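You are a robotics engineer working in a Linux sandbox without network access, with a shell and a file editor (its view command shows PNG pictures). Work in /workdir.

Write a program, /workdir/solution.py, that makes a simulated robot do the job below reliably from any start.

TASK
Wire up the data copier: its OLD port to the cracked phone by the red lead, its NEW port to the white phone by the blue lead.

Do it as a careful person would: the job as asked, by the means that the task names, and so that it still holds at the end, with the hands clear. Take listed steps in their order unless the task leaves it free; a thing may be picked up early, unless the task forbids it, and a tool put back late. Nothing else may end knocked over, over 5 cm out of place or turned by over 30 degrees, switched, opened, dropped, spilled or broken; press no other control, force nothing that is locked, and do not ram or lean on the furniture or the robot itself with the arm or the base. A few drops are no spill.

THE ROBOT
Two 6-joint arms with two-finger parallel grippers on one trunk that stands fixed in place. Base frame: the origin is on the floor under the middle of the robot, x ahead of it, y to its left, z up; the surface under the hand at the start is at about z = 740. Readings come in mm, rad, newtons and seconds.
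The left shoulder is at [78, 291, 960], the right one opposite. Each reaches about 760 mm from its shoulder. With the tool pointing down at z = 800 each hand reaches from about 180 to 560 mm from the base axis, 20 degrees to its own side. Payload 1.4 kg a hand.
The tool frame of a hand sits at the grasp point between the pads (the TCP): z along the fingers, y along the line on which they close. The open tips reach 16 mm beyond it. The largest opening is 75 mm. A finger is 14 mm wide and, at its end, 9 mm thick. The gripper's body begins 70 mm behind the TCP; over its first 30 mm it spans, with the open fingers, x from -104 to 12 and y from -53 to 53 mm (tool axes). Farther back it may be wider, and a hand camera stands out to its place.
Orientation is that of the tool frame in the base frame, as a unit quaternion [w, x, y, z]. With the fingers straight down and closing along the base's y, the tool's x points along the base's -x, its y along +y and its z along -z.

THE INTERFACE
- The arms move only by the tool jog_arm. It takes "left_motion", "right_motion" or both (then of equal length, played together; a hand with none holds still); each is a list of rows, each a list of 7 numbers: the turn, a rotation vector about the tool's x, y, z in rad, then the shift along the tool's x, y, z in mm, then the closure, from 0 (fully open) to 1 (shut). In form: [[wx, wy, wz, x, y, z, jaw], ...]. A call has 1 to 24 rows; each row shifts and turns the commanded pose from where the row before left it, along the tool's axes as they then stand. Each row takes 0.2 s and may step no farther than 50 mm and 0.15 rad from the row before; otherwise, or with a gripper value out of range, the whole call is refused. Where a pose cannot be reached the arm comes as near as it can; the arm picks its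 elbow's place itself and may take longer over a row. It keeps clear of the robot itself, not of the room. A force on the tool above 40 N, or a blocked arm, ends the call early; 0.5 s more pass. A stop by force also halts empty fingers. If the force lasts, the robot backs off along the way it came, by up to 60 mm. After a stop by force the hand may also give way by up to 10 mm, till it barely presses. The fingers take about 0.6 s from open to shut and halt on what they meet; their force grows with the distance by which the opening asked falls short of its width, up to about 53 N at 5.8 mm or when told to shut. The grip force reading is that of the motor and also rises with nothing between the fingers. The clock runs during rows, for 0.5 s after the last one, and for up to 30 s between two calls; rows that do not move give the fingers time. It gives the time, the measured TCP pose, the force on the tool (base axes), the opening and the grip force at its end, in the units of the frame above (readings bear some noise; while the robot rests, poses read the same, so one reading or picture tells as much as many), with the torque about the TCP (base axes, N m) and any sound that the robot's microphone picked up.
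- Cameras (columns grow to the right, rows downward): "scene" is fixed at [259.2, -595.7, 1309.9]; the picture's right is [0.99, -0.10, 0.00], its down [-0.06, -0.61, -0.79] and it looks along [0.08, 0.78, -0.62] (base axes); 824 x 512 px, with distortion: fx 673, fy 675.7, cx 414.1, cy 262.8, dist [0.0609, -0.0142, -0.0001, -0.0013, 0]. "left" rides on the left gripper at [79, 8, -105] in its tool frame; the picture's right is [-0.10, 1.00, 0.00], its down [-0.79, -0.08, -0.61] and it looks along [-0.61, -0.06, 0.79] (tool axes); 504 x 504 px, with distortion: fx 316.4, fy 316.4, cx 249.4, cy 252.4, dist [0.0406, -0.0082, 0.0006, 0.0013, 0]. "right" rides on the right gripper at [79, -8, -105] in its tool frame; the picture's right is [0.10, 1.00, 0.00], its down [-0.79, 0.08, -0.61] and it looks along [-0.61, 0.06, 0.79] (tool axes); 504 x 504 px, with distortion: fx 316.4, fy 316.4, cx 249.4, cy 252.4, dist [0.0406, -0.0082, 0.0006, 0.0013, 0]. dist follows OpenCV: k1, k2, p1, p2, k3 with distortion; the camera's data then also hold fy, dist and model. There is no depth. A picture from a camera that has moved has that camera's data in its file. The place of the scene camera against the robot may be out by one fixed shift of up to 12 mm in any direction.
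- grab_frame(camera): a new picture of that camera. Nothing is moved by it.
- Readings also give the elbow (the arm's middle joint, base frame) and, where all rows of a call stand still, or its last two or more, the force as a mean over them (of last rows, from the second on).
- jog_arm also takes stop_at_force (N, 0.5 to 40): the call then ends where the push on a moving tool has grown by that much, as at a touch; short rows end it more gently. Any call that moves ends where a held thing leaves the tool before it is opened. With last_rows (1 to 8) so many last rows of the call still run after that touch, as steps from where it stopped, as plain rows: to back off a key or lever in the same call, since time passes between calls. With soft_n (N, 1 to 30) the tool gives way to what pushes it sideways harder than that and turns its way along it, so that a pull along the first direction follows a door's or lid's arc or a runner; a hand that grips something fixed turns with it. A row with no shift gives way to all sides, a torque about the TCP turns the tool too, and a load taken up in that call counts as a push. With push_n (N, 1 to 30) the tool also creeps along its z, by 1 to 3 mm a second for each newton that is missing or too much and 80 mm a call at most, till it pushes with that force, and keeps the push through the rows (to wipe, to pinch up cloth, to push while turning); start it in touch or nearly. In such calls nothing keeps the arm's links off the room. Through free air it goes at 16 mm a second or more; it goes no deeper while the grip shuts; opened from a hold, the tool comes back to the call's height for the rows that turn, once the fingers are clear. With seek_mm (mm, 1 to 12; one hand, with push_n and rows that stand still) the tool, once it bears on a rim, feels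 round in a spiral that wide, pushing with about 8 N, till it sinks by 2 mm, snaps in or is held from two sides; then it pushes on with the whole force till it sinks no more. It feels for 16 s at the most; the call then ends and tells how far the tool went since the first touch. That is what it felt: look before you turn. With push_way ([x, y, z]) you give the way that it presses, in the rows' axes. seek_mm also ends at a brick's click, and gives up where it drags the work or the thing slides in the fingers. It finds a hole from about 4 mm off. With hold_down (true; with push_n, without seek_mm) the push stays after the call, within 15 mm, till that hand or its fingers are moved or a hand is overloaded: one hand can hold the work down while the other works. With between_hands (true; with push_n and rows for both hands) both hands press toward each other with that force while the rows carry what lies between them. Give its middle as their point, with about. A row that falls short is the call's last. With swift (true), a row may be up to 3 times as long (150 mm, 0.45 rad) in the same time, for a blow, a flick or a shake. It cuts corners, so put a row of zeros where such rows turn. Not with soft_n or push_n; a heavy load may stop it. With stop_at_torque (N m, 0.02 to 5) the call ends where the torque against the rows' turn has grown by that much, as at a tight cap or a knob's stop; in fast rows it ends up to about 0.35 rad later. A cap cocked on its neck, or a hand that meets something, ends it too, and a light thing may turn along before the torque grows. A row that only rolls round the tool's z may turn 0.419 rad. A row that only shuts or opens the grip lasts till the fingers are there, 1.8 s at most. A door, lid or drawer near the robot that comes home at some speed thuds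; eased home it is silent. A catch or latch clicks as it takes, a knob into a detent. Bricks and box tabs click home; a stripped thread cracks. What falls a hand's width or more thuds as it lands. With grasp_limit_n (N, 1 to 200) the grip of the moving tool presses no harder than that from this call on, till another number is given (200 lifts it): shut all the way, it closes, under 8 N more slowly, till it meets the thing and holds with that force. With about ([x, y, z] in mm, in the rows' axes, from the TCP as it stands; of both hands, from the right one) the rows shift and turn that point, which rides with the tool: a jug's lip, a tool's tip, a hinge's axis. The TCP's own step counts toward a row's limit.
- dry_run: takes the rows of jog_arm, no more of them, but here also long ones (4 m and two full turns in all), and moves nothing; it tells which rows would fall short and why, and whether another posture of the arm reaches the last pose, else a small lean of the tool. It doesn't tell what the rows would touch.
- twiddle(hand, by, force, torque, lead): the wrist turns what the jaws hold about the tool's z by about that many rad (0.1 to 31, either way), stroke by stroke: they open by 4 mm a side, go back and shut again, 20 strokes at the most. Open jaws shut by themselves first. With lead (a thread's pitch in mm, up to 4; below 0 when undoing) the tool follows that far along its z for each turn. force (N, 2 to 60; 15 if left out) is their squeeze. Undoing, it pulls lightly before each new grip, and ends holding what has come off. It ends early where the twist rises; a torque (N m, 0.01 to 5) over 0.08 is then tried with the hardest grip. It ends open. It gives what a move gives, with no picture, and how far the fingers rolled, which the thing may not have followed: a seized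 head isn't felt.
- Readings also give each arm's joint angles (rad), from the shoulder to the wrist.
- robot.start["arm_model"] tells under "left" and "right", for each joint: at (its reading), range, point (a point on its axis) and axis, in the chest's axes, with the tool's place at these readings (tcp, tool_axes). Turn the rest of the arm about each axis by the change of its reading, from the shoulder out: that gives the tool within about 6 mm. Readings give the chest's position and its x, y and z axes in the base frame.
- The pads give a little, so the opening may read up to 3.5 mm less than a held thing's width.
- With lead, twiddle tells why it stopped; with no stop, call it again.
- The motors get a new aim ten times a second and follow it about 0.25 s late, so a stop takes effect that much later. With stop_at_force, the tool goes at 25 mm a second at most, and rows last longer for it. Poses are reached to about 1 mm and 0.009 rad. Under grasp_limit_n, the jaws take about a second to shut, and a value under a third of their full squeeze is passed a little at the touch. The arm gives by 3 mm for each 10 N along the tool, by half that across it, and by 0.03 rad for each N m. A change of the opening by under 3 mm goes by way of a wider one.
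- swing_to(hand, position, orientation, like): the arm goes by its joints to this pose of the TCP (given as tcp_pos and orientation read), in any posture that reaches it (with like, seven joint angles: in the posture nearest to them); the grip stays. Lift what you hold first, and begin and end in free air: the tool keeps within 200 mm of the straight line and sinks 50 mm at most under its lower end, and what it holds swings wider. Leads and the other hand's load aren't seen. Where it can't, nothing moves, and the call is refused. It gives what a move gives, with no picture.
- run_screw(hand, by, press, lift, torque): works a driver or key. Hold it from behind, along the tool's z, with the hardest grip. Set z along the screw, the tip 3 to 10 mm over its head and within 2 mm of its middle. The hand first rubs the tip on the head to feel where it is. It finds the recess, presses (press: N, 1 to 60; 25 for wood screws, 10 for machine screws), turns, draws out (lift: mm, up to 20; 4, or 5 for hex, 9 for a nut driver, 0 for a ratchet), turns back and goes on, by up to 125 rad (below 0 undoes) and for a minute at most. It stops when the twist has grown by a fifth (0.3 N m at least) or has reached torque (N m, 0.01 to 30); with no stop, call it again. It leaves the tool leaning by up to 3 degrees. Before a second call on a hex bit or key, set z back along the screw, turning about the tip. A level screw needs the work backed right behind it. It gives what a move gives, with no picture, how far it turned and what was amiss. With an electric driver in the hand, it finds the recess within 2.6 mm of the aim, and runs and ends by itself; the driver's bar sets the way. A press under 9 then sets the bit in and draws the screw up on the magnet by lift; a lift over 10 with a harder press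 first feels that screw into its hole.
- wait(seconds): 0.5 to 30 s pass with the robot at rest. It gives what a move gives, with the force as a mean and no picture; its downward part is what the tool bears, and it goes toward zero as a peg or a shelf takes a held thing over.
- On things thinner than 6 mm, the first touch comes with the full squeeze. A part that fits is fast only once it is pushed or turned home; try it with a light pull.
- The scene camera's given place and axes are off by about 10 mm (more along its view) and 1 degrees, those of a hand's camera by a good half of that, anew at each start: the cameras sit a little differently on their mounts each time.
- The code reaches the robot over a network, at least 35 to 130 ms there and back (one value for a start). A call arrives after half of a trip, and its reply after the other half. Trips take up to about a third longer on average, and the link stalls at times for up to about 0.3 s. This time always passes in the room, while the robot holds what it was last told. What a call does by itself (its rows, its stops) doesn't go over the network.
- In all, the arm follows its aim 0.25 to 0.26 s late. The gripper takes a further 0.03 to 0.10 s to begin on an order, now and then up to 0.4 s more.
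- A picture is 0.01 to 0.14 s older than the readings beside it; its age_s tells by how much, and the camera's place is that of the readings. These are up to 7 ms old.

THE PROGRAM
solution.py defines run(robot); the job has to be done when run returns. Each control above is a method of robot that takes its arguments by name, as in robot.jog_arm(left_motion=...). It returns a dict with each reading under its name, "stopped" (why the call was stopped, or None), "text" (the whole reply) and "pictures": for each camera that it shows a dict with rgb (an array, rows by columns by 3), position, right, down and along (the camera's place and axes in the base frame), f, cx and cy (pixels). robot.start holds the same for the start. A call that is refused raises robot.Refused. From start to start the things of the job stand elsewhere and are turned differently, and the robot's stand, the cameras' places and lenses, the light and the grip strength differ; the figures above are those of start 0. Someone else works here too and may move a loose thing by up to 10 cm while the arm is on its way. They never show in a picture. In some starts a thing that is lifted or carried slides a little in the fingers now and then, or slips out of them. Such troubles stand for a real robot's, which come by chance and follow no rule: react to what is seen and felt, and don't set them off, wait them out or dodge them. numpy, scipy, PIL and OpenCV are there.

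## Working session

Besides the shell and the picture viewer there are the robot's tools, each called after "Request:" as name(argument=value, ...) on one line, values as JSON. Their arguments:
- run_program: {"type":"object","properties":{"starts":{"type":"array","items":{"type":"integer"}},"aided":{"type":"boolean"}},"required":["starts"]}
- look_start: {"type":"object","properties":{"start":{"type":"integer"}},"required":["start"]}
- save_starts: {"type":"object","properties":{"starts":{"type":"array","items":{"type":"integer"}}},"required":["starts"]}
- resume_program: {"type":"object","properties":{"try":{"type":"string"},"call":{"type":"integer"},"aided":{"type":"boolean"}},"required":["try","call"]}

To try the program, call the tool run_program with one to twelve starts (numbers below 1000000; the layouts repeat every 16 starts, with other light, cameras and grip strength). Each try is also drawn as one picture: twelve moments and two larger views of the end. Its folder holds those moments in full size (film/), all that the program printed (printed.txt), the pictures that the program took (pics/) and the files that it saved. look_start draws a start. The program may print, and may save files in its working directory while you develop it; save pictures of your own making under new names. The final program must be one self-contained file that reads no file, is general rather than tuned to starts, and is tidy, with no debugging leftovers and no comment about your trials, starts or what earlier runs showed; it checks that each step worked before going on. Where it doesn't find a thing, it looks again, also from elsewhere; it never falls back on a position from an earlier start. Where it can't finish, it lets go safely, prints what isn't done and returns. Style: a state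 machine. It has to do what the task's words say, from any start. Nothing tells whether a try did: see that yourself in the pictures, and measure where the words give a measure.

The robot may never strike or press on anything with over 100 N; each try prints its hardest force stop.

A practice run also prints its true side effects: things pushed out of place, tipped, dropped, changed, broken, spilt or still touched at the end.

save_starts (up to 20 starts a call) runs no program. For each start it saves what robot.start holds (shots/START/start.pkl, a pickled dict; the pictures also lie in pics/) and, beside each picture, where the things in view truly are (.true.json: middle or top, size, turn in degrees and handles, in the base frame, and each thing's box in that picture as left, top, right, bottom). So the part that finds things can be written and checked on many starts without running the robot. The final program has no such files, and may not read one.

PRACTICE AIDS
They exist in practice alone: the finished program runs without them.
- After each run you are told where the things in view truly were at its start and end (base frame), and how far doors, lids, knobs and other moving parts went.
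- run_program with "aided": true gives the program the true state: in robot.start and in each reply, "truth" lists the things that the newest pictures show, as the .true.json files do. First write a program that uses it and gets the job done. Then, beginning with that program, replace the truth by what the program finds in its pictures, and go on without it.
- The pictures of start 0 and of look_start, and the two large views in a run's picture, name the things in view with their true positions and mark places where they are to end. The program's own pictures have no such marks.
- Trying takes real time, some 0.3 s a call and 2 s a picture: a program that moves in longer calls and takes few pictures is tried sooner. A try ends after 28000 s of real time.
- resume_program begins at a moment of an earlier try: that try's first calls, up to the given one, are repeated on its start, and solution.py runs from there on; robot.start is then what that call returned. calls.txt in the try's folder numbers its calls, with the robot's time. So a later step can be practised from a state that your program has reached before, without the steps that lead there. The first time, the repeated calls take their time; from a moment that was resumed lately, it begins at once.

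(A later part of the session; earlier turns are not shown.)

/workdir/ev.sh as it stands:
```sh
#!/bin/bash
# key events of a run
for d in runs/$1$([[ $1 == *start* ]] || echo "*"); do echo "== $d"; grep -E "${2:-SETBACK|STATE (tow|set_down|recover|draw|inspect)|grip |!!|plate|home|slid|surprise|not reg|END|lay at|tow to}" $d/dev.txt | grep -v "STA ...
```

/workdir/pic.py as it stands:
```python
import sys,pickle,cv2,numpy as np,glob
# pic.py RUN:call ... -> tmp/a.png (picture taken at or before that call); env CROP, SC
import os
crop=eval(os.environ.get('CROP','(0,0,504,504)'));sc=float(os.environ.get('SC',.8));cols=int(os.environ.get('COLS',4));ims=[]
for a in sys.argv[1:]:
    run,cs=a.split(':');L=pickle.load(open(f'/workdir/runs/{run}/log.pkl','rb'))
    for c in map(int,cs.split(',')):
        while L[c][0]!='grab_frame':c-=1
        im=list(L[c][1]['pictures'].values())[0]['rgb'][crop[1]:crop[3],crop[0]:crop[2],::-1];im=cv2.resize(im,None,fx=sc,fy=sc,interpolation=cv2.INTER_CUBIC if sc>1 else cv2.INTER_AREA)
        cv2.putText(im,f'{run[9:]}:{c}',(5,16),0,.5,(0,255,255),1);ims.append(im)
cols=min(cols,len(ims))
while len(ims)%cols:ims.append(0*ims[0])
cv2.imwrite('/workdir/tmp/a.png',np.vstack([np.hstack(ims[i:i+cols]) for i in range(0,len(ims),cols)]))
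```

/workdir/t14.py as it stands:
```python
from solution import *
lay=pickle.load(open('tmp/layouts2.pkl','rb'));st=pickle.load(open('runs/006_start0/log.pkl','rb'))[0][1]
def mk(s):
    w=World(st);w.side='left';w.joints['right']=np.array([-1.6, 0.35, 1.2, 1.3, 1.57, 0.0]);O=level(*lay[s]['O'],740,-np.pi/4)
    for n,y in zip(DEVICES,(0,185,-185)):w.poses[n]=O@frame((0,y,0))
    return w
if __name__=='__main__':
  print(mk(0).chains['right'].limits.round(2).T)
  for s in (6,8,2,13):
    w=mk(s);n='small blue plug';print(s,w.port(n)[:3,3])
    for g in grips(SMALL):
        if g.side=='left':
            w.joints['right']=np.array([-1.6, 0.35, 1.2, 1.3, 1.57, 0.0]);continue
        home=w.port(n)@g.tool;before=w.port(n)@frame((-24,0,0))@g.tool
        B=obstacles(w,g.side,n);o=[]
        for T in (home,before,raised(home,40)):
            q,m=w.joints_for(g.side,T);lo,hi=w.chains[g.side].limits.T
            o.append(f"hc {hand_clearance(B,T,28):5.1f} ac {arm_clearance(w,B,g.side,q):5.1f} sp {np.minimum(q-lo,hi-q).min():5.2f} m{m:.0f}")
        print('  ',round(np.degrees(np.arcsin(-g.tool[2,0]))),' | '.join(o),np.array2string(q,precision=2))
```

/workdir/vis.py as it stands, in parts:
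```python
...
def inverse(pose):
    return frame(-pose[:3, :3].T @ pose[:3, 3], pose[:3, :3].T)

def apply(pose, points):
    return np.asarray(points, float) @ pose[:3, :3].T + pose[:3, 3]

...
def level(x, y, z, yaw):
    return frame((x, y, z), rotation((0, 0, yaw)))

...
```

Request:
run_program(starts=[4,6,8,5,15], aided=true)

```text
start 4: the program ran to its end; ended at 512 s after 268 calls; force stops 0; side effects: none; picture: runs/024_start4/film.png
truly, at the start (base frame, mm): red data lead middle [335.0, 49.0, 742.0]; wide red plug middle [340.0, -67.0, 744.0], turned -126.0 degrees; small red plug middle [447.0, 45.0, 744.0], turned -144.0 degrees; blue data lead middle [142.0, -157.0, 742.0]; wide blue plug middle [252.0, -119.0, 744.0], turned -123.0 degrees; small blue plug middle [187.0, -260.0, 744.0], turned -105.0 degrees; mailer left inner wall middle [129.0, -303.0, 741.0], turned to 0.0 degrees (shut 90.0, open 0.0); mailer left back ear middle [133.0, -423.0, 741.0], turned to 0.0 degrees (shut 90.0, open 0.0); mailer left lid wing middle [189.0, -492.0, 741.0], turned to 0.0 degrees (shut 90.0, open 0.0)
truly, at the end (base frame, mm): red data lead middle [417.0, 21.0, 764.0]; wide red plug middle [422.0, -94.0, 779.0], turned -135.0 degrees; small red plug middle [531.0, 14.0, 774.0], turned -135.0 degrees; blue data lead middle [262.0, -134.0, 762.0]; wide blue plug middle [377.0, -139.0, 779.0], turned -135.0 degrees; small blue plug middle [269.0, -248.0, 774.0], turned -135.0 degrees; mailer lid middle [111.0, -570.0, 741.0], turned to -0.0 degrees (shut 90.0, open 0.0); mailer back wall middle [49.0, -509.0, 741.0], turned to -0.0 degrees (shut 90.0, open 0.0); mailer left lid wing middle [189.0, -492.0, 741.0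], turned to 0.0 degrees (shut 90.0, open 0.0); mailer tuck flap middle [170.0, -630.0, 741.0], turned to -0.0 degrees (shut 90.0, open 0.0); mailer left back ear middle [133.0, -423.0, 741.0], turned to 0.0 degrees (shut 90.0, open 0.0); mailer right lid wing middle [32.0, -649.0, 741.0], turned to 0.0 degrees (shut 90.0, open 0.0); mailer middle [-14.0, -445.0, 741.0], turned -135.0 degrees; mailer right back ear middle [-37.0, -592.0, 741.0], turned to 0.0 degrees (shut 90.0, open 0.0); mailer leaflet middle [243.0, -773.0, 873.0], turned -135.0 degrees; mailer right outer wall middle [-107.0, -538.0, 741.0], turned to -0.0 degrees (shut 90.0, open 0.0)
truly, parts that move: mailer left inner wall turns from 90 (shut) to 0 (open) degrees: 0 at the start, 0 to 0 on the way, 0 at the end; mailer left back ear turns from 90 (shut) to 0 (open) degrees: 0 at the start, 0 to 0 on the way, 0 at the end; mailer left lid wing turns from 90 (shut) to 0 (open) degrees: 0 at the start, 0 to 0 on the way, 0 at the end; mailer lid turns from 90 (shut) to 0 (open) degrees: -0 at the start, -0 to -0 on the way, -0 at the end; mailer tuck flap turns from 90 (shut) to 0 (open) degrees: -0 at the start, -0 to -0 on the way, -0 at the end; mailer left wall top turns from 90 (shut) to 0 (open) degrees: 0 at the start, 0 to 0 on the way, 0 at the end; mailer left outer wall turns from 90 (shut) to 0 (open) degrees: -0 at the start, -0 to -0 on the way, -0 at the end; mailer back wall turns from 90 (shut) to 0 (open) degrees: -0 at the start, -0 to -0 on the way, -0 at the end
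wide blue plug: the plug is not seen in the fingers
All four plugs are home.

start 6: the program ran to its end; ended at 522 s after 263 calls; force stops 2, the hardest at 42 N; side effects: none; picture: runs/024_start6/film.png
truly, at the start (base frame, mm): red data lead middle [395.0, -7.0, 742.0]; wide red plug middle [407.0, -122.0, 744.0], turned -122.0 degrees; small red plug middle [507.0, -3.0, 744.0], turned -140.0 degrees; blue data lead middle [180.0, -188.0, 742.0]; wide blue plug middle [296.0, -177.0, 744.0], turned -136.0 degrees; small blue plug middle [200.0, -299.0, 744.0], turned -118.0 degrees
truly, at the end (base frame, mm): red data lead middle [382.0, -85.0, 762.0]; wide red plug middle [387.0, -200.0, 779.0], turned -135.0 degrees; small red plug middle [495.0, -92.0, 774.0], turned -135.0 degrees; blue data lead middle [226.0, -228.0, 752.0]; wide blue plug middle [345.0, -208.0, 744.0], turned -131.0 degrees; small blue plug middle [234.0, -354.0, 774.0], turned -135.0 degrees; mailer left back ear middle [97.0, -529.0, 741.0], turned to 0.0 degrees (shut 90.0, open 0.0); mailer left lid wing middle [154.0, -598.0, 741.0], turned to 0.0 degrees (shut 90.0, open 0.0); mailer left outer wall middle [43.0, -459.0, 741.0], turned to -0.0 degrees (shut 90.0, open 0.0); mailer back wall middle [13.0, -615.0, 741.0], turned to -0.0 degrees (shut 90.0, open 0.0); mailer left wall top middle [68.0, -434.0, 741.0], turned to 0.0 degrees (shut 90.0, open 0.0); mailer lid middle [75.0, -676.0, 741.0], turned to -0.0 degrees (shut 90.0, open 0.0); mailer left inner wall middle [93.0, -409.0, 741.0], turned to 0.0 degrees (shut 90.0, open 0.0); mailer middle [-50.0, -552.0, 741.0], turned -135.0 degrees; mailer tuck flap middle [134.0, -736.0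, 741.0], turned to -0.0 degrees (shut 90.0, open 0.0); mailer right back ear middle [-73.0, -698.0, 741.0], turned to 0.0 degrees (shut 90.0, open 0.0)
truly, parts that move: mailer left inner wall turns from 90 (shut) to 0 (open) degrees: 0 at the start, 0 to 0 on the way, 0 at the end; mailer left back ear turns from 90 (shut) to 0 (open) degrees: 0 at the start, 0 to 0 on the way, 0 at the end; mailer left lid wing turns from 90 (shut) to 0 (open) degrees: 0 at the start, 0 to 0 on the way, 0 at the end; mailer left outer wall turns from 90 (shut) to 0 (open) degrees: -0 at the start, -0 to -0 on the way, -0 at the end; mailer back wall turns from 90 (shut) to 0 (open) degrees: -0 at the start, -0 to -0 on the way, -0 at the end; mailer left wall top turns from 90 (shut) to 0 (open) degrees: 0 at the start, 0 to 0 on the way, 0 at the end; mailer lid turns from 90 (shut) to 0 (open) degrees: -0 at the start, -0 to -0 on the way, -0 at the end; mailer tuck flap turns from 90 (shut) to 0 (open) degrees: -0 at the start, -0 to -0 on the way, -0 at the end
small blue plug: the tip did not find the port
wide blue plug: neither end of the lead can be taken
wide blue plug: neither end of the lead can be taken
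wide blue plug: neither end of the lead can be taken
wide blue plug: neither end of the lead can be taken
wide blue plug: neither end of the lead can be taken
wide blue plug: neither end of the lead can be taken
wide blue plug: neither end of the lead can be taken
Not done: the wide blue plug is not in the copier.

start 8: the program ran to its end; ended at 1606 s after 725 calls; force stops 0; side effects: wc blue lead b on the floor; picture: runs/024_start8/film.png
truly, at the start (base frame, mm): red data lead middle [464.0, 76.0, 742.0]; wide red plug middle [434.0, -36.0, 744.0], turned -143.0 degrees; small red plug middle [570.0, 39.0, 744.0], turned -161.0 degrees; blue data lead middle [135.0, -154.0, 742.0]; wide blue plug middle [238.0, -101.0, 744.0], turned -115.0 degrees; small blue plug middle [194.0, -250.0, 744.0], turned -97.0 degrees; mailer left inner wall middle [93.0, -338.0, 741.0], turned to 0.0 degrees (shut 90.0, open 0.0); mailer left back ear middle [97.0, -458.0, 741.0], turned to 0.0 degrees (shut 90.0, open 0.0)
truly, at the end (base frame, mm): red data lead middle [382.0, -14.0, 764.0]; wide red plug middle [387.0, -129.0, 779.0], turned -135.0 degrees; small red plug middle [495.0, -21.0, 774.0], turned -135.0 degrees; mailer lid middle [75.0, -606.0, 741.0], turned to -0.0 degrees (shut 90.0, open 0.0); mailer left lid wing middle [154.0, -527.0, 741.0], turned to 0.0 degrees (shut 90.0, open 0.0); mailer back wall middle [13.0, -544.0, 741.0], turned to -0.0 degrees (shut 90.0, open 0.0); mailer left back ear middle [97.0, -458.0, 741.0], turned to 0.0 degrees (shut 90.0, open 0.0); mailer tuck flap middle [134.0, -665.0, 741.0], turned to -0.0 degrees (shut 90.0, open 0.0); mailer right lid wing middle [-3.0, -684.0, 741.0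], turned to 0.0 degrees (shut 90.0, open 0.0); mailer middle [-50.0, -481.0, 741.0], turned -135.0 degrees; mailer leaflet middle [208.0, -809.0, 873.0], turned -135.0 degrees; mailer right back ear middle [-73.0, -628.0, 741.0], turned to 0.0 degrees (shut 90.0, open 0.0); mailer left inner wall middle [93.0, -338.0, 741.0], turned to 0.0 degrees (shut 90.0, open 0.0); mailer right outer wall middle [-142.0, -573.0, 741.0], turned to -0.0 degrees (shut 90.0, open 0.0); mailer front wall middle [-112.0, -418.0, 741.0], turned to 0.0 degrees (shut 90.0, open 0.0); mailer right wall top middle [-168.0, -599.0, 741.0], turned to 0.0 degrees (shut 90.0, open 0.0)
truly, parts that move: mailer left inner wall turns from 90 (shut) to 0 (open) degrees: 0 at the start, 0 to 0 on the way, 0 at the end; mailer left back ear turns from 90 (shut) to 0 (open) degrees: 0 at the start, 0 to 0 on the way, 0 at the end; mailer left lid wing turns from 90 (shut) to 0 (open) degrees: 0 at the start, 0 to 0 on the way, 0 at the end; mailer tuck flap turns from 90 (shut) to 0 (open) degrees: -0 at the start, -0 to -0 on the way, -0 at the end; mailer lid turns from 90 (shut) to 0 (open) degrees: -0 at the start, -0 to -0 on the way, -0 at the end; mailer back wall turns from 90 (shut) to 0 (open) degrees: -0 at the start, -0 to -0 on the way, -0 at the end; mailer right lid wing turns from 90 (shut) to 0 (open) degrees: 0 at the start, 0 to 0 on the way, 0 at the end; mailer right back ear turns from 90 (shut) to 0 (open) degrees: 0 at the start, 0 to 0 on the way, 0 at the end
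wide red plug: the hand does not get to the plug
wide blue plug: there is no place to lay the plug
wide blue plug: there is no place to lay the plug
wide blue plug: there is no place to lay the plug
wide blue plug: there is no place to lay the plug
wide blue plug: there is no place to lay the plug
small blue plug: neither end of the lead can be taken
small blue plug: neither end of the lead can be taken
small blue plug: neither end of the lead can be taken
small blue plug: neither end of the lead can be taken
small blue plug: neither end of the lead can be taken
small blue plug: neither end of the lead can be taken
wide blue plug: neither end of the lead can be taken
wide blue plug: neither end of the lead can be taken
wide blue plug: neither end of the lead can be taken
wide blue plug: neither end of the lead can be taken
wide blue plug: neither end of the lead can be taken
wide blue plug: neither end of the lead can be taken
wide blue plug: neither end of the lead can be taken
Not done: the wide blue plug is not in the copier.
Not done: the small blue plug is not in the white phone.

start 5: the program ran to its end; ended at 438 s after 236 calls; force stops 0; side effects: none; picture: runs/024_start5/film.png
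truly, at the start (base frame, mm): red data lead middle [446.0, 129.0, 742.0]; wide red plug middle [385.0, 30.0, 744.0], turned -160.0 degrees; small red plug middle [536.0, 62.0, 744.0], turned -178.0 degrees; blue data lead middle [264.0, -54.0, 742.0]; wide blue plug middle [357.0, -122.0, 744.0], turned -178.0 degrees; small blue plug middle [204.0, -149.0, 744.0], turned -160.0 degrees; mailer left inner wall middle [129.0, -303.0, 741.0], turned to 0.0 degrees (shut 90.0, open 0.0); mailer left back ear middle [133.0, -423.0, 741.0], turned to 0.0 degrees (shut 90.0, open 0.0)
truly, at the end (base frame, mm): red data lead middle [417.0, 21.0, 763.0]; wide red plug middle [422.0, -94.0, 779.0], turned -135.0 degrees; small red plug middle [531.0, 14.0, 774.0], turned -135.0 degrees; blue data lead middle [262.0, -135.0, 759.0]; wide blue plug middle [377.0, -139.0, 778.0], turned -135.0 degrees; small blue plug middle [269.0, -248.0, 774.0], turned -135.0 degrees; mailer lid middle [111.0, -570.0, 741.0], turned to -0.0 degrees (shut 90.0, open 0.0); mailer back wall middle [49.0, -509.0, 741.0], turned to -0.0 degrees (shut 90.0, open 0.0); mailer tuck flap middle [170.0, -630.0, 741.0], turned to -0.0 degrees (shut 90.0, open 0.0); mailer right lid wing middle [32.0, -649.0, 741.0], turned to 0.0 degrees (shut 90.0, open 0.0); mailer left lid wing middle [189.0, -492.0, 741.0], turned to 0.0 degrees (shut 90.0, open 0.0); mailer right back ear middle [-37.0, -592.0, 741.0], turned to 0.0 degrees (shut 90.0, open 0.0); mailer leaflet middle [243.0, -773.0, 873.0], turned -135.0 degrees; mailer left back ear middle [133.0, -423.0, 741.0], turned to 0.0 degrees (shut 90.0, open 0.0); mailer right outer wall middle [-107.0, -538.0, 741.0], turned to -0.0 degrees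 (shut 90.0, open 0.0); mailer right wall top middle [-132.0, -563.0, 741.0], turned to 0.0 degrees (shut 90.0, open 0.0)
truly, parts that move: mailer left inner wall turns from 90 (shut) to 0 (open) degrees: 0 at the start, 0 to 0 on the way, 0 at the end; mailer left back ear turns from 90 (shut) to 0 (open) degrees: 0 at the start, 0 to 0 on the way, 0 at the end; mailer left lid wing turns from 90 (shut) to 0 (open) degrees: 0 at the start, 0 to 0 on the way, 0 at the end; mailer back wall turns from 90 (shut) to 0 (open) degrees: -0 at the start, -0 to -0 on the way, -0 at the end; mailer right outer wall turns from 90 (shut) to 0 (open) degrees: -0 at the start, -0 to -0 on the way, -0 at the end; mailer front wall turns from 90 (shut) to 0 (open) degrees: 0 at the start, 0 to 0 on the way, 0 at the end; mailer right wall top turns from 90 (shut) to 0 (open) degrees: 0 at the start, 0 to 0 on the way, 0 at the end; mailer right inner wall turns from 90 (shut) to 0 (open) degrees: 0 at the start, 0 to 0 on the way, 0 at the end
wide blue plug: the hand does not get to the plug
All four plugs are home.

start 15: the program ran to its end; ended at 443 s after 237 calls; force stops 0; side effects: none; picture: runs/024_start15/film.png
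truly, at the start (base frame, mm): red data lead middle [352.0, 43.0, 742.0]; wide red plug middle [359.0, -73.0, 744.0], turned -125.0 degrees; small red plug middle [464.0, 40.0, 744.0], turned -143.0 degrees; blue data lead middle [202.0, -135.0, 742.0]; wide blue plug middle [317.0, -118.0, 744.0], turned -133.0 degrees; small blue plug middle [227.0, -244.0, 744.0], turned -115.0 degrees; mailer left inner wall middle [129.0, -303.0, 741.0], turned to 0.0 degrees (shut 90.0, open 0.0)
truly, at the end (base frame, mm): red data lead middle [417.0, 21.0, 764.0]; wide red plug middle [422.0, -94.0, 779.0], turned -135.0 degrees; small red plug middle [531.0, 14.0, 774.0], turned -135.0 degrees; blue data lead middle [261.0, -136.0, 761.0]; wide blue plug middle [377.0, -139.0, 780.0], turned -135.0 degrees; small blue plug middle [269.0, -248.0, 774.0], turned -134.0 degrees; mailer lid middle [111.0, -570.0, 741.0], turned to -0.0 degrees (shut 90.0, open 0.0); mailer back wall middle [49.0, -509.0, 741.0], turned to -0.0 degrees (shut 90.0, open 0.0); mailer left lid wing middle [189.0, -492.0, 741.0], turned to 0.0 degrees (shut 90.0, open 0.0); mailer tuck flap middle [170.0, -630.0, 741.0], turned to -0.0 degrees (shut 90.0, open 0.0); mailer right lid wing middle [32.0, -649.0, 741.0], turned to 0.0 degrees (shut 90.0, open 0.0); mailer left back ear middle [133.0, -423.0, 741.0], turned to 0.0 degrees (shut 90.0, open 0.0); mailer right back ear middle [-37.0, -592.0, 741.0], turned to 0.0 degrees (shut 90.0, open 0.0); mailer middle [-14.0, -445.0, 741.0], turned -135.0 degrees; mailer leaflet middle [243.0, -773.0, 873.0], turned -135.0 degrees; mailer left outer wall middle [78.0, -353.0, 741.0], turned to -0.0 degrees (shut 90.0, open 0.0)
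truly, parts that move: mailer left inner wall turns from 90 (shut) to 0 (open) degrees: 0 at the start, 0 to 0 on the way, 0 at the end; mailer left back ear turns from 90 (shut) to 0 (open) degrees: 0 at the start, 0 to 0 on the way, 0 at the end; mailer left lid wing turns from 90 (shut) to 0 (open) degrees: 0 at the start, 0 to 0 on the way, 0 at the end; mailer tuck flap turns from 90 (shut) to 0 (open) degrees: -0 at the start, -0 to -0 on the way, -0 at the end; mailer left wall top turns from 90 (shut) to 0 (open) degrees: 0 at the start, 0 to 0 on the way, 0 at the end; mailer lid turns from 90 (shut) to 0 (open) degrees: -0 at the start, -0 to -0 on the way, -0 at the end; mailer left outer wall turns from 90 (shut) to 0 (open) degrees: -0 at the start, -0 to -0 on the way, -0 at the end; mailer back wall turns from 90 (shut) to 0 (open) degrees: -0 at the start, -0 to -0 on the way, -0 at the end
wide blue plug: the tip did not find the port
All four plugs are home.
```

```bash
cd /workdir; cat > tr.py <<'E'
from t14 import *
import glob,sys,os
for d in sorted(glob.glob(f'runs/{sys.argv[1]}'+('' if 'start' in sys.argv[1] else '*'))):
    s=int(d.split('start')[1]);O=level(*lay[s%16]['O'],740,-np.pi/4)
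    log=pickle.load(open(d+'/log.pkl','rb'));last={};out=[]
    for i,(n,r) in enumerate(log):
        for t in r.get('truth',[]):
            if t['name'].endswith(os.environ.get('C','blue')+' plug'):
                v=(*apply(inverse(O),t['centre']),(t.get('yaw',0)+135+180)%360-180);l=last.get(t['name'])
                if l is None or max(abs(a-b) for a,b in zip(v,l))>float(os.environ.get('D',14)): out.append(f"{t['name'][0]}{i}:{v[0]:.0f},{v[1]:.0f},{v[2]:.0f},{v[3]:.0f}");last[t['name']]=v
    print(s,' '.join(out))
E
./ev.sh 024 "SETBACK|grip .*blue|!! [a-z]|slid|not reg|END|lay at|tow to" | cut -c1-150 | grep -v "neither" ; python3 tr.py 024
```

```text
== runs/024_start15
c64 p29   slid [-0.7  0.1  1.7  0.  -4.1 -0.1]
c99 p46   grip wide blue plug left tilt 34 turn 0 tow True [ -58.  -59.  -33. -207.]
c110 p51   tow to [-110.2  189.3   75.   -50.  -119.9    4. ]
c112 p52   lay at [-130.    80.   -34.3    0.     0.    25. ]
c123 p56   grip small blue plug right tilt 8 turn -20 tow False [ -66. -100. -125.   45.]
c174 p80   grip wide blue plug left tilt 46 turn 0 tow False [-123.   50.   -1. -185.]
c200 p91 SETBACK the tip did not find the port
c237 p108 END t 442.9 cpu 144.81
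== runs/024_start4
c105 p49   grip wide blue plug left tilt 22 turn -25 tow True [-103. -104.  -51. -244.]
c118 p55   !! row 2 (left hand): the arm was blocked (hand on something outside);  
c120 p56 SETBACK the plug is not seen in the fingers
c120 p56   tow to [ -47.8  195.2   75.   -50.3 -119.8    4. ]
c123 p57   slid [ 4.7  1.1  4.3 -0.1  2.9  0.2]
c123 p57   lay at [-165.    80.   -34.3    0.     0.     0. ]
c134 p61   grip small blue plug left tilt 28 turn -25 tow False [ -73.  -76. -156.   50.]
c145 p66   lay at [-60.   40.  -29.7  -0.    0.  -25. ]
c156 p70   grip small blue plug right tilt 8 turn -20 tow False [ -63. -140. -151.   65.]
c213 p97   grip wide blue plug left tilt 34 turn 0 tow False [-148.   68.   -2. -185.]
c268 p121 END t 512.1 cpu 168.35
== runs/024_start5
c93 p43   grip wide blue plug left tilt 34 turn 0 tow True [ -30.  -45. -117. -168.]
c114 p53   tow to [ 27.  192.8  75.  -90.3 -99.5   4. ]
c117 p54   lay at [-165.    80.   -34.3    0.     0.     0. ]
c128 p58   grip small blue plug right tilt 15 turn -20 tow False [ -78. -102. -161.   50.]
c168 p77   slid [ 1.2 -0.2  2.  -0.1 -5.8  0. ]
c173 p79   grip wide blue plug right tilt 34 turn 0 tow False [-158.   62.   -1. -185.]
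c191 p88 SETBACK the hand does not get to the plug
c195 p89   grip wide blue plug right tilt 28 turn 0 tow False [-158.   62.   -1. -185.]
c214 p98   slid [-1.5 -0.2 -0.4 -0.   5.5  0.1]
c236 p108 END t 437.9 cpu 149.11
== runs/024_start6
c99 p46   grip wide blue plug right tilt 28 turn 0 tow True [ -81.  -17.  -64. -166.]
c113 p52   tow to [-219.6  255.7   75.  -110.3  -39.8    4. ]
c116 p53   lay at [-165.   160.   -34.3    0.     0.     0. ]
c127 p57   grip small blue plug right tilt 0 turn 0 tow False [-139.   -7. -165.  125.]
c148 p67   slid [ 0.4 -0.1  0.4  0.  -7.1 -0. ]
c165 p75   !! row 1 (right hand): the force on the tool passed its limit at 42 N (the readings are from after the stop);  
c167 p76   !! row 7 (right hand): the force on the tool passed its limit at 41 N (the readings are from after the stop);  
c167 p76   !! right hand out of reach, approached as far as the arm can: row 7 (row 7: the arm would meet the robot's body; short by 6.0 mm and 0.017 
c168 p77 SETBACK the tip did not find the port
c168 p77   lay at [-130.   160.   -29.7   -0.    -0.   -25. ]
c179 p81   grip small blue plug right tilt 8 turn 0 tow True [-133.  -21. -138.   77.]
c190 p86   tow to [  88.5 -312.2   75.   -69.9  -39.9    4.5]
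c263 p114 END t 522.4 cpu 209.26
== runs/024_start8
c73 p34 SETBACK the hand does not get to the plug
c129 p59   slid [ 4.2  0.   2.5  0.1 -3.8 -0.1]
c158 p73   grip wide blue plug left tilt -8 turn 0 tow True [-126.  -49.  -55. -181.]
c169 p78   tow to [-223.6  253.6   75.1 -109.9  -40.2    4. ]
c172 p79 SETBACK there is no place to lay the plug
c172 p79 SETBACK there is no place to lay the plug
c172 p79 SETBACK there is no place to lay the plug
c172 p79 SETBACK there is no place to lay the plug
c172 p79 SETBACK there is no place to lay the plug
c725 p341 END t 1606.0 cpu 462.75
15 w0:-72,-58,4,2 s0:-47,-211,4,20 w109:-72,-60,25,2 w111:-123,175,69,44 s111:-80,-103,5,-30 w113:-146,48,23,25 s113:-78,-106,4,29 w117:-139,42,7,25 w135:-139,43,4,7 s135:-78,-106,4,12 s136:-79,-108,28,12 w138:-133,41,4,42 s138:-33,-186,50,0 s142:-28,-183,34,0 w188:-136,38,31,46 w190:-27,-36,122,0 w191:-37,-32,55,0 w195:-35,-31,39,0 w203:-38,-29,56,0 w208:-33,-32,40,0 w218:-19,-31,39,-1
4 w0:-117,-105,4,12 s0:-63,-251,4,30 w118:-109,-106,5,-11 w119:-106,-107,39,-11 w121:-45,183,85,21 s121:-84,-85,5,-49 w124:-168,52,24,2 s124:-86,-80,4,20 w128:-171,50,6,2 s143:-84,-80,4,-3 s144:-84,-82,26,-3 s146:-67,-139,27,-25 s149:-67,-140,12,-25 w151:-164,61,4,20 s151:-74,-139,4,-3 s168:-76,-136,4,-20 s169:-76,-141,29,-19 w171:-154,57,4,60 s171:-33,-187,47,-1 s175:-27,-185,32,0 w229:-142,52,28,61 w231:-26,-30,66,0 w235:-31,-31,40,-1 w249:-14,-31,38,-1
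5 w0:-41,-35,4,-43 s0:-130,-162,4,-25 w113:-33,-44,33,-44 w115:22,173,99,44 s115:-92,-104,6,-68 w116:17,176,72,44 w118:-175,50,22,0 s118:-90,-107,4,8 w122:-176,48,5,0 s140:-91,-103,5,-8 s141:-92,-105,29,-8 w143:-164,50,4,59 s143:-31,-186,50,-1 s147:-26,-186,34,0 w205:-162,45,27,64 w207:-35,-32,57,0 w211:-31,-33,40,0 w219:-14,-32,37,0
6 w0:-94,-15,4,-1 s0:-76,-169,4,17 w112:-94,-16,30,-1 w114:-215,237,74,42 s114:-144,-26,5,-24 s115:-148,-12,5,-18 w117:-180,129,25,0 s117:-151,-11,4,19 w121:-178,126,5,0 s137:-151,-11,32,20 w139:-154,68,4,66 s139:-31,-183,52,0 s143:-29,-184,33,0 w169:-147,88,4,-52 s169:-137,-25,11,-24 s189:-146,-20,30,-10 w191:-92,107,4,81 s191:56,-167,79,-33 w192:-42,-11,4,76 s192:81,-302,77,-45 w194:-38,-2,4,5 s194:-26,-185,54,-1 s198:-26,-185,34,0
8 w0:-139,-53,4,20 s0:-65,-189,4,38 w168:-139,-51,33,20 w170:-213,223,78,42 s170:-142,-41,5,-25 w171:-229,244,78,44 s171:-155,-9,5,-16 w173:-217,-152,-693,-97 s173:-382,19,-714,159 s373:-396,26,-714,158 s585:-410,33,-714,156
```

```bash
cd /workdir && sed -n '/^c137 /,/^c168 /p' runs/024_start6/dev.txt | sed -E 's/np.float64//g' | cut -c1-170; python3 - <<'E'
import pickle,numpy as np
np.set_printoptions(precision=2,suppress=True,linewidth=200)
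L=pickle.load(open('runs/024_start6/log.pkl','rb'))
for c in range(144,168):
    n,r=L[c]
    if n=='jog_arm':print(c,len(r['args']['right_motion']),np.array(r['right_tcp_pos']),np.array(r['right_joint angles'])[[0,1,3,4,5,6]],r['right_contact_force'])
print(np.array(L[0][1]['arm_model']['right']['range']).T)
E
```

```text
145 1 [ 227.7 -347.3  784.8] [-0.41  0.12  2.59  0.41  1.54  0.43] [-0.5, 2.3, 5.1]
147 4 [ 234.5 -352.9  785.3] [-0.42  0.13  2.56  0.41  1.55  0.43] [-3.4, 1.9, 5.3]
149 1 [ 235.6 -355.3  787.5] [-0.46  0.24  2.46  0.53  1.5   0.39] [-3.1, 4.8, 6.3]
151 1 [ 235.4 -355.8  787.3] [-0.46  0.24  2.46  0.53  1.5   0.38] [-2.0, 4.9, 12.7]
153 1 [ 234.3 -354.1  788. ] [-0.47  0.24  2.46  0.53  1.49  0.38] [-0.7, 6.5, 15.9]
155 1 [ 234.2 -354.5  788.1] [-0.47  0.24  2.46  0.53  1.48  0.37] [-1.9, 6.7, 21.1]
157 1 [ 235.2 -357.2  787.3] [-0.48  0.24  2.46  0.53  1.47  0.36] [-1.3, 8.0, 25.0]
159 1 [ 235.2 -357.6  787.2] [-0.49  0.24  2.46  0.53  1.46  0.35] [-0.4, 7.5, 28.7]
161 1 [ 235.  -357.7  787.3] [-0.5   0.25  2.45  0.53  1.46  0.34] [-0.8, 7.8, 30.0]
163 1 [ 234.  -356.3  785.9] [-0.5   0.26  2.45  0.53  1.45  0.33] [0.3, 9.3, 32.8]
165 1 [ 232.  -350.9  793.4] [-0.51  0.24  2.44  0.58  1.41  0.33] [0.0, 0.0, 1.9]
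167 7 [ 232.2 -346.9  794.7] [-0.52  0.25  2.44  0.59  1.38  0.32] [-0.1, 0.3, 1.5]
[[-2.58 -1.54  0.    0.03 -1.54  0.03 -2.06]
 [ 3.02  2.06  0.    3.05  1.54  3.11  2.06]]
```

```bash
cd /workdir && awk '{c=substr($1,2)+0} c>=127&&c<=168' runs/024_start6/dev.txt | sed -E 's/np.float64//g' | cut -c1-170; SC=.75 python3 pic.py 024_start6:138,146,150,164 024_start5:181,191 024_start4:117,120
```

```text
c127 p57  patch [440. 123.] [('wide blue plug', 0.9), ('small blue plug', 0.72)]
c127 p57  patch [248. 143.] [('wide blue plug', 0.38), ('small blue plug', 0.89)]
c127 p57     wide blue plug [336.9 -11.8 744.5] [-46.2   0.3   0.7] (337.0, -18.0, 744.0, -46.0, 90)
c127 p57     small blue plug [ 260.  -128.2  744. ] [-25.4  -0.1  -1.3] (259.0, -134.0, 744.0, -25.0, 90)
c127 p57   grip small blue plug right tilt 0 turn 0 tow False [-139.   -7. -165.  125.]
c127 p57 STATE grasp small blue plug
c128 p57 travel right (1, (28.5)) err [ 1.  -1.6 -3.2  0.  -0.1  0.4]
c129 p58   miss [ 0.1 -3.  58.2] (6, 314, 0.94) 0.91
c129 p58     small blue plug [ 259.  -126.6  743.8] [-25.   -0.8  -0.1] (259.0, -134.0, 744.0, -25.0, 90)
c131 p59   miss [-1.1 -1.2 33.9] (6, 314, 0.94) 0.89
c131 p59     small blue plug [ 258.9 -126.7  743.7] [-25.2  -1.3   0.2] (259.0, -134.0, 744.0, -25.0, 90)
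c133 p60   miss [0.4 1.1 7.5] (6, 314, 0.94) 0.89
c133 p60     small blue plug [ 258.9 -127.   743.4] [-25.2  -2.9   0.7] (259.0, -134.0, 744.0, -25.0, 90)
c135 p61   miss [-0.5  0.1 -0.9] (6, 314, 0.94) 0.9
c135 p61     small blue plug [ 258.6 -126.9  743.3] [-25.1  -3.2  -0. ] (259.0, -134.0, 744.0, -25.0, 90)
c136 p61   width 11.5
c138 p62    tip [-133.   180.4   -0.7   -0.3   -0.    19.8] H [-11.   11.9] -0.0 0.94 0.8 F [ 1.  0. -1.] 90
c138 p62 STATE tow small blue plug
c138 p62 STATE carry small blue plug
c139 p62 travel right (1, (1.8)) err [-0.2  0.8 -1.4  0.  -0.1 -0.1]
c140 p63    tip [-10.6   2.   18.6   0.1  -0.1  -0.1] H [-11.   11.9] -0.0 0.91 0.9 F [ 0. -2.  1.] 90
c142 p64    tip [-7.5  0.8  8.   0.1  0.1 -0.1] H [-10.9  11.9] -0.0 0.9 0.9 F [-1. -0.  1.] 90
c144 p65    tip [-7.4 -0.3  0.3  0.1 -0.1 -0.1] H [-11.   11.8] -0.0 0.88 0.85 F [-0.  1.  1.] 90
c146 p66    tip [-7.2 -0.4 -0.1  0.1  0.3  0.3] H [-10.9  11.8] -0.0 0.88 0.88 F [-2.  1.  5.] 89
c146 p66 STATE enter small blue plug
c148 p67   slid [ 0.4 -0.1  0.4  0.  -7.1 -0. ]
c148 p67    tip [ 2.1  1.   1.5 -0.  -7.3  0.1] H [-11.7  11.8] -7.0 0.84 0.93 F [-4. -1.  5.] 91
c150 p68    tip [ 2.1  1.   1.8  0.3 -0.2  0.1] H [-11.6  11.7] -7.0 0.84 0.92 F [-6.  1.  6.] 84
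c152 p69    tip [ 2.2  1.   1.7  0.6 -0.2  0.1] H [-11.6  11.7] -7.0 0.85 0.93 F [-5.  2. 13.] 83
c154 p70    tip [ 2.1  1.   1.9  1.  -0.   0.1] H [-11.6  11.7] -7.0 0.82 0.92 F [-5.  4. 16.] 83
c156 p71    tip [2.2 1.1 1.9 1.6 0.1 0.1] H [-11.6  11.8] -7.0 0.85 0.93 F [-6.  3. 21.] 83
c158 p72    tip [2.1 1.1 1.9 2.2 0.3 0.1] H [-11.7  11.9] -7.0 0.83 0.93 F [-7.  5. 25.] 82
c160 p73    tip [2.1 1.1 2.  2.7 0.6 0. ] H [-11.7  12. ] -7.0 0.83 0.93 F [-6.  5. 29.] 82
c162 p74    tip [ 2.1  1.1  2.   3.   0.9 -0. ] H [-11.7  12.1] -6.9 0.84 0.93 F [-6.  5. 30.] 81
c164 p75    tip [ 2.1  1.2  2.2  3.5  1.3 -0.1] H [-11.7  12.1] -6.9 0.83 0.93 F [-6.  7. 33.] 81
c165 p75   !! row 1 (right hand): the force on the tool passed its limit at 42 N (the readings are from after the stop);  
c166 p76    tip [-2.5  3.6  5.9  5.   3.2 -0.6] H [-11.8  12.5] -6.9 0.85 0.92 F [0. 0. 2.] 79
c167 p76   !! row 7 (right hand): the force on the tool passed its limit at 41 N (the readings are from after the stop);  
c167 p76   !! right hand out of reach, approached as far as the arm can: row 7 (row 7: the arm would meet the robot's body; short by 6.0 mm and 0.017 rad)
c168 p77    tip [-5.1  6.   6.6  6.7  4.2 -1. ] H [-11.9  12.6] -6.9 0.86 0.93 F [-0.  0.  2.] 78
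c168 p77 SETBACK the tip did not find the port
c168 p77 STATE recover small blue plug
c168 p77 STATE tow small blue plug
c168 p77 STATE carry small blue plug
c168 p77 STATE set_down small blue plug
c168 p77   lay at [-130.   160.   -29.7   -0.    -0.   -25. ]
```

View /workdir/tmp/a.png

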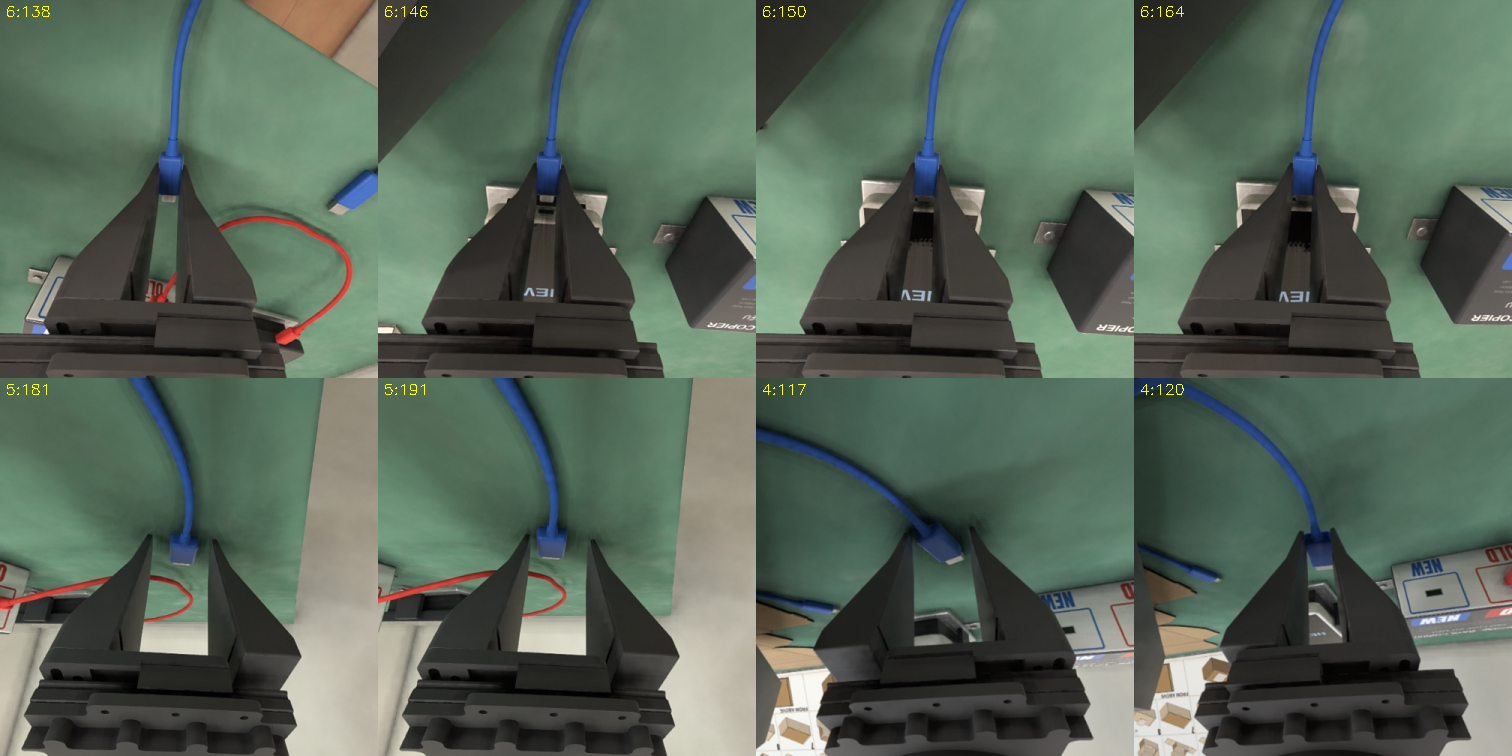

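```bash
cd /workdir && seg(){ awk -v a=$2 -v b=$3 '{c=substr($1,2)+0} c>=a&&c<=b' runs/$1/dev.txt | sed -E 's/np.float64//g' | cut -c1-150; }; declare -f seg > seg.sh; seg 024_start15 186 236 | grep -v patch; echo; seg 024_start5 175 191 | grep miss;echo; seg 024_start8 53 73 | grep -E "miss|grip|travel";echo; seg 024_start4 105 120 | grep -v patch
```

```text
c186 p85   miss [-0.9 -1.   0.5] (6, 331, 0.98) 0.94
c186 p85     wide blue plug [344.2  -3.6 744.4] [ 0.7 -0.8  0.4] (344.0, -6.0, 744.0, 1.0, 90)
c187 p85   width 15.4
c189 p86    tip [-117.4   88.4   -8.    -0.1    0.3   46. ] H [-13.9  33.6] 46.6 0.98 0.83 F [ 1. -1. -2.] 90
c189 p86 STATE tow wide blue plug
c189 p86 STATE carry wide blue plug
c191 p86 travel left (13, (1.2)) err [ 0.9  0.5  1.4 -0.3 -0.   0.1]
c192 p87    tip [-10.3  -1.5  15.8   0.2   0.1  -0.1] H [-13.8  33.7] 46.6 0.91 0.88 F [0. 1. 1.] 91
c194 p88    tip [-9.9  0.4  3.9  0.3  0.5  0. ] H [-13.8  33.7] 46.6 0.91 0.9 F [-3.  1.  1.] 90
c196 p89    tip [-7.3  0.8  0.   0.2  0.1  0.1] H [-13.9  33.6] 46.6 0.89 0.85 F [-2.  1.  1.] 91
c198 p90    tip [-0.2 -0.1  3.3 -0.1 -0.5  0. ] H [-13.8  33.7] 46.6 0.9 0.9 F [ 2. -0. -1.] 91
c198 p90 STATE enter wide blue plug
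c200 p91    tip [ 3.7 -0.4  6.5 -0.1 -1.3 -0.1] H [-13.8  33.6] 46.6 0.9 0.9 F [-5.  1.  1.] 92
c200 p91 SETBACK the tip did not find the port
c200 p91 STATE recover wide blue plug
c200 p91 STATE draw_out wide blue plug
c202 p92    tip [-8.8  2.1 -5.9 -0.   0.7  0.1] H [-14.2  33.8] 46.8 0.94 0.74 F [-3.  0.  1.] 90
c203 p92 STATE tow wide blue plug
c203 p92 STATE carry wide blue plug
c204 p92 travel left (1, (1.9)) err [ 0.9  0.9 -0.3 -0.3  0.3  0.1]
c205 p93    tip [-11.7   3.2  16.4   0.3   0.3   0.3] H [-13.8  33.8] 46.7 0.89 0.84 F [-2.  1. -0.] 90
c207 p94    tip [-8.9  0.3  6.6  0.3  0.4  0.1] H [-13.8  33.7] 46.6 0.92 0.9 F [-1.  0.  0.] 90
c209 p95    tip [-6.  -0.7  0.7  0.3  0.  -0. ] H [-13.9  33.6] 46.6 0.9 0.9 F [-1. -0.  1.] 91
c211 p96    tip [-3.8 -0.8 -0.2 -0.2 -0.1 -0.1] H [-13.8  33.6] 46.6 0.9 0.85 F [-1. -0.  1.] 91
c211 p96 STATE enter wide blue plug
c213 p97    tip [ 3.8 -0.5  5.1 -0.2 -1.  -0.1] H [-13.9  33.6] 46.6 0.9 0.9 F [-5.  0.  2.] 92
c215 p98    tip [ 3.7 -0.5  3.3 -0.4 -0.8 -0.3] H [-13.8  33.6] 46.6 0.9 0.9 F [-6. -0.  1.] 92
c217 p99    tip [ 5.5 -0.6  0.3 -0.5 -1.  -0.3] H [-13.8  34.2] 46.8 0.93 0.9 F [-2. -0.  1.] 90
c218 p99   rock 10 1 [ 0.   2.1 -6. ]
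c219 p100    tip [ 8.6 -0.1  0.4 -0.3 -2.  -0.4] H [-13.8  34.4] 46.9 0.93 0.9 F [-1. -0. -0.] 91
c219 p100 STATE seat wide blue plug
c220 p100   !!  snap
c220 p100   rock 12 1 [9.6 0.  0. ]
c221 p101    tip [13.3 -0.1  0.7  0.1 -0.8 -0.3] H [-13.6  34.7] 47.0 0.88 0.87 F [ 2. -0. -3.] 88
c222 p101   rock 14 2 [14.3  0.   0. ]
c223 p102    tip [13.3 -0.1  0.4 -0.1  0.4 -0.4] H [-13.6  34.7] 47.0 0.9 0.9 F [-3. -1.  2.] 87
c223 p102 STATE release wide blue plug
c225 p103    tip [13.3  0.1  0.5 -0.   0.2 -0.1] H [-13.6  34.7] 47.0 0.9 0.87 F [-3. -1.  1.] 88
c228 p104   home wide blue plug 0.94 [ 0.7 -0.1  0.1 -0.3  0.4 -0.2]
c228 p104 STATE choose wide blue plug
c228 p104 STATE inspect wide blue plug
c229 p104 travel left (1, (8.6)) err [-4.2 -1.  -6.5 -0.5 -0.2  0. ]
c230 p105   home wide red plug 0.93 [-0.  -0.1  0.  -0.2  0.   0. ]
c231 p105 travel left (1, (13.7)) err [-6.3 -1.9 -7.4 -0.4 -0.4  0.2]
c232 p106   home small red plug 0.93 [-0.3 -0.   0.1  0.1 -0.6 -0.2]
c233 p106 travel left (1, (10.8)) err [ 0.9  1.2 -0.8  0.   0.5  0.3]
c234 p107   home wide blue plug 0.93 [ 0.5 -0.2  0.  -0.1 -0.1  0.2]
c235 p107 travel left (1, (0.2)) err [-2.9  1.2 -5.2 -0.5 -0.2  0. ]
c236 p108   home small blue plug 0.94 [-0.5 -0.2  0.3  0.3 -0.2  1.1]
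c236 p108 STATE withdraw wide blue plug

c175 p80   miss [ 0.5  0.1 55.1] (6, 165, 0.91) 0.91
c177 p81   miss [ 0.5  0.3 30.2] (6, 128, 0.95) 0.9
c179 p82   miss [-1.5 -1.4 11.4] (6, 94, 0.96) 0.9
c181 p83   miss [-1.9 -1.2  0.5] (6, 61, 0.9) 0.9
c183 p84   miss [-2.  -1.1  0.8] (6, 62, 0.93) 0.9
c185 p85   miss [-2.4 -1.1  1. ] (6, 61, 0.95) 0.91
c187 p86   miss [-2.5 -1.2  0.9] (6, 60, 0.95) 0.9
c189 p87   miss [2.3 2.8 3.9] (6, 72, 0.88) 0.9
c191 p88   miss [6.2 5.  0.7] (6, 55, 0.86) 0.9

c54 p24 travel left (1, (12.1)) err [ 2.6 -1.3 -0.2 -0.2  0.5 -0.3]
c55 p25   grip wide red plug left tilt 46 turn -20 tow True [  0.  32.   1. 253.]
c56 p25 travel left (1, (22.0)) err [ 0.9 -0.3  0.1 -0.1  0.7  0.1]
c57 p26   miss [-1.7  1.9 53.9] (8, 988, 0.92) 0.95
c59 p27   miss [-0.3 -0.  36.9] (6, 947, 0.92) 0.94
c61 p28   miss [-2.3 -3.1  9.9] (6, 753, 0.94) 0.94
c63 p29   miss [-0.1 -0.1 -4.2] (6, 619, 0.94) 0.95
c65 p30   miss [-0.6  0.1 -4.6] (6, 630, 0.94) 0.95
c67 p31   miss [-0.2  0.2  7.6] (6, 717, 0.95) 0.95
c69 p32   miss [0.6 0.2 2.3] (6, 684, 0.95) 0.95
c71 p33   miss [-3.3  0.2 -0.3] (6, 680, 0.94) 0.95
c73 p34   miss [ 1.8 -0.   4.1] (6, 701, 0.95) 0.95

c105 p49     small blue plug [ 185.8 -253.5  744.1] [-15.2   0.3   0.5] (187.0, -260.0, 744.0, -15.0, 90)
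c105 p49   grip wide blue plug left tilt 22 turn -25 tow True [-103. -104.  -51. -244.]
c105 p49 STATE grasp wide blue plug
c106 p49 travel left (1, (2.8)) err [ 2.4  1.  -0.2  0.2  0.6  0.3]
c107 p50   miss [-1.3 -0.2 54.2] (6, 404, 0.98) 0.91
c107 p50     wide blue plug [ 249.7 -112.8  745.1] [-33.8   2.6  -0.9] (252.0, -119.0, 744.0, -33.0, 90)
c109 p51   miss [-0.3  2.  30.4] (6, 227, 0.98) 0.9
c109 p51     wide blue plug [ 249.6 -112.8  744.9] [-33.5   1.8  -1.3] (252.0, -119.0, 744.0, -33.0, 90)
c111 p52   miss [ 0.8  1.9 11.2] (6, 84, 0.98) 0.9
c111 p52     wide blue plug [ 249.7 -113.   744.7] [-33.3   1.3  -0.9] (252.0, -119.0, 744.0, -33.0, 90)
c113 p53   miss [ 2.1 -0.5  0.4] (6, 31, 0.9) 0.9
c113 p53     wide blue plug [ 247.6 -113.8  744.4] [-33.    0.1  -0.9] (252.0, -119.0, 744.0, -33.0, 90)
c115 p54   miss [ 2.2 -0.6  0.3] (6, 31, 0.9) 0.9
c115 p54     wide blue plug [ 247.7 -112.9  744.4] [-33.1   0.5  -1.2] (252.0, -119.0, 744.0, -33.0, 90)
c117 p55   miss [ 1.7 -0.3  0.3] (6, 31, 0.9) 0.9
c117 p55     wide blue plug [ 247.2 -113.1  744.4] [-32.9   0.4  -0.5] (252.0, -119.0, 744.0, -33.0, 90)
c118 p55   !! row 2 (left hand): the arm was blocked (hand on something outside);  
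c118 p55   width 15.8
c120 p56 SETBACK the plug is not seen in the fingers
c120 p56 STATE recover wide blue plug
c120 p56 STATE tow wide blue plug
c120 p56   tow to [ -47.8  195.2   75.   -50.3 -119.8    4. ]
```

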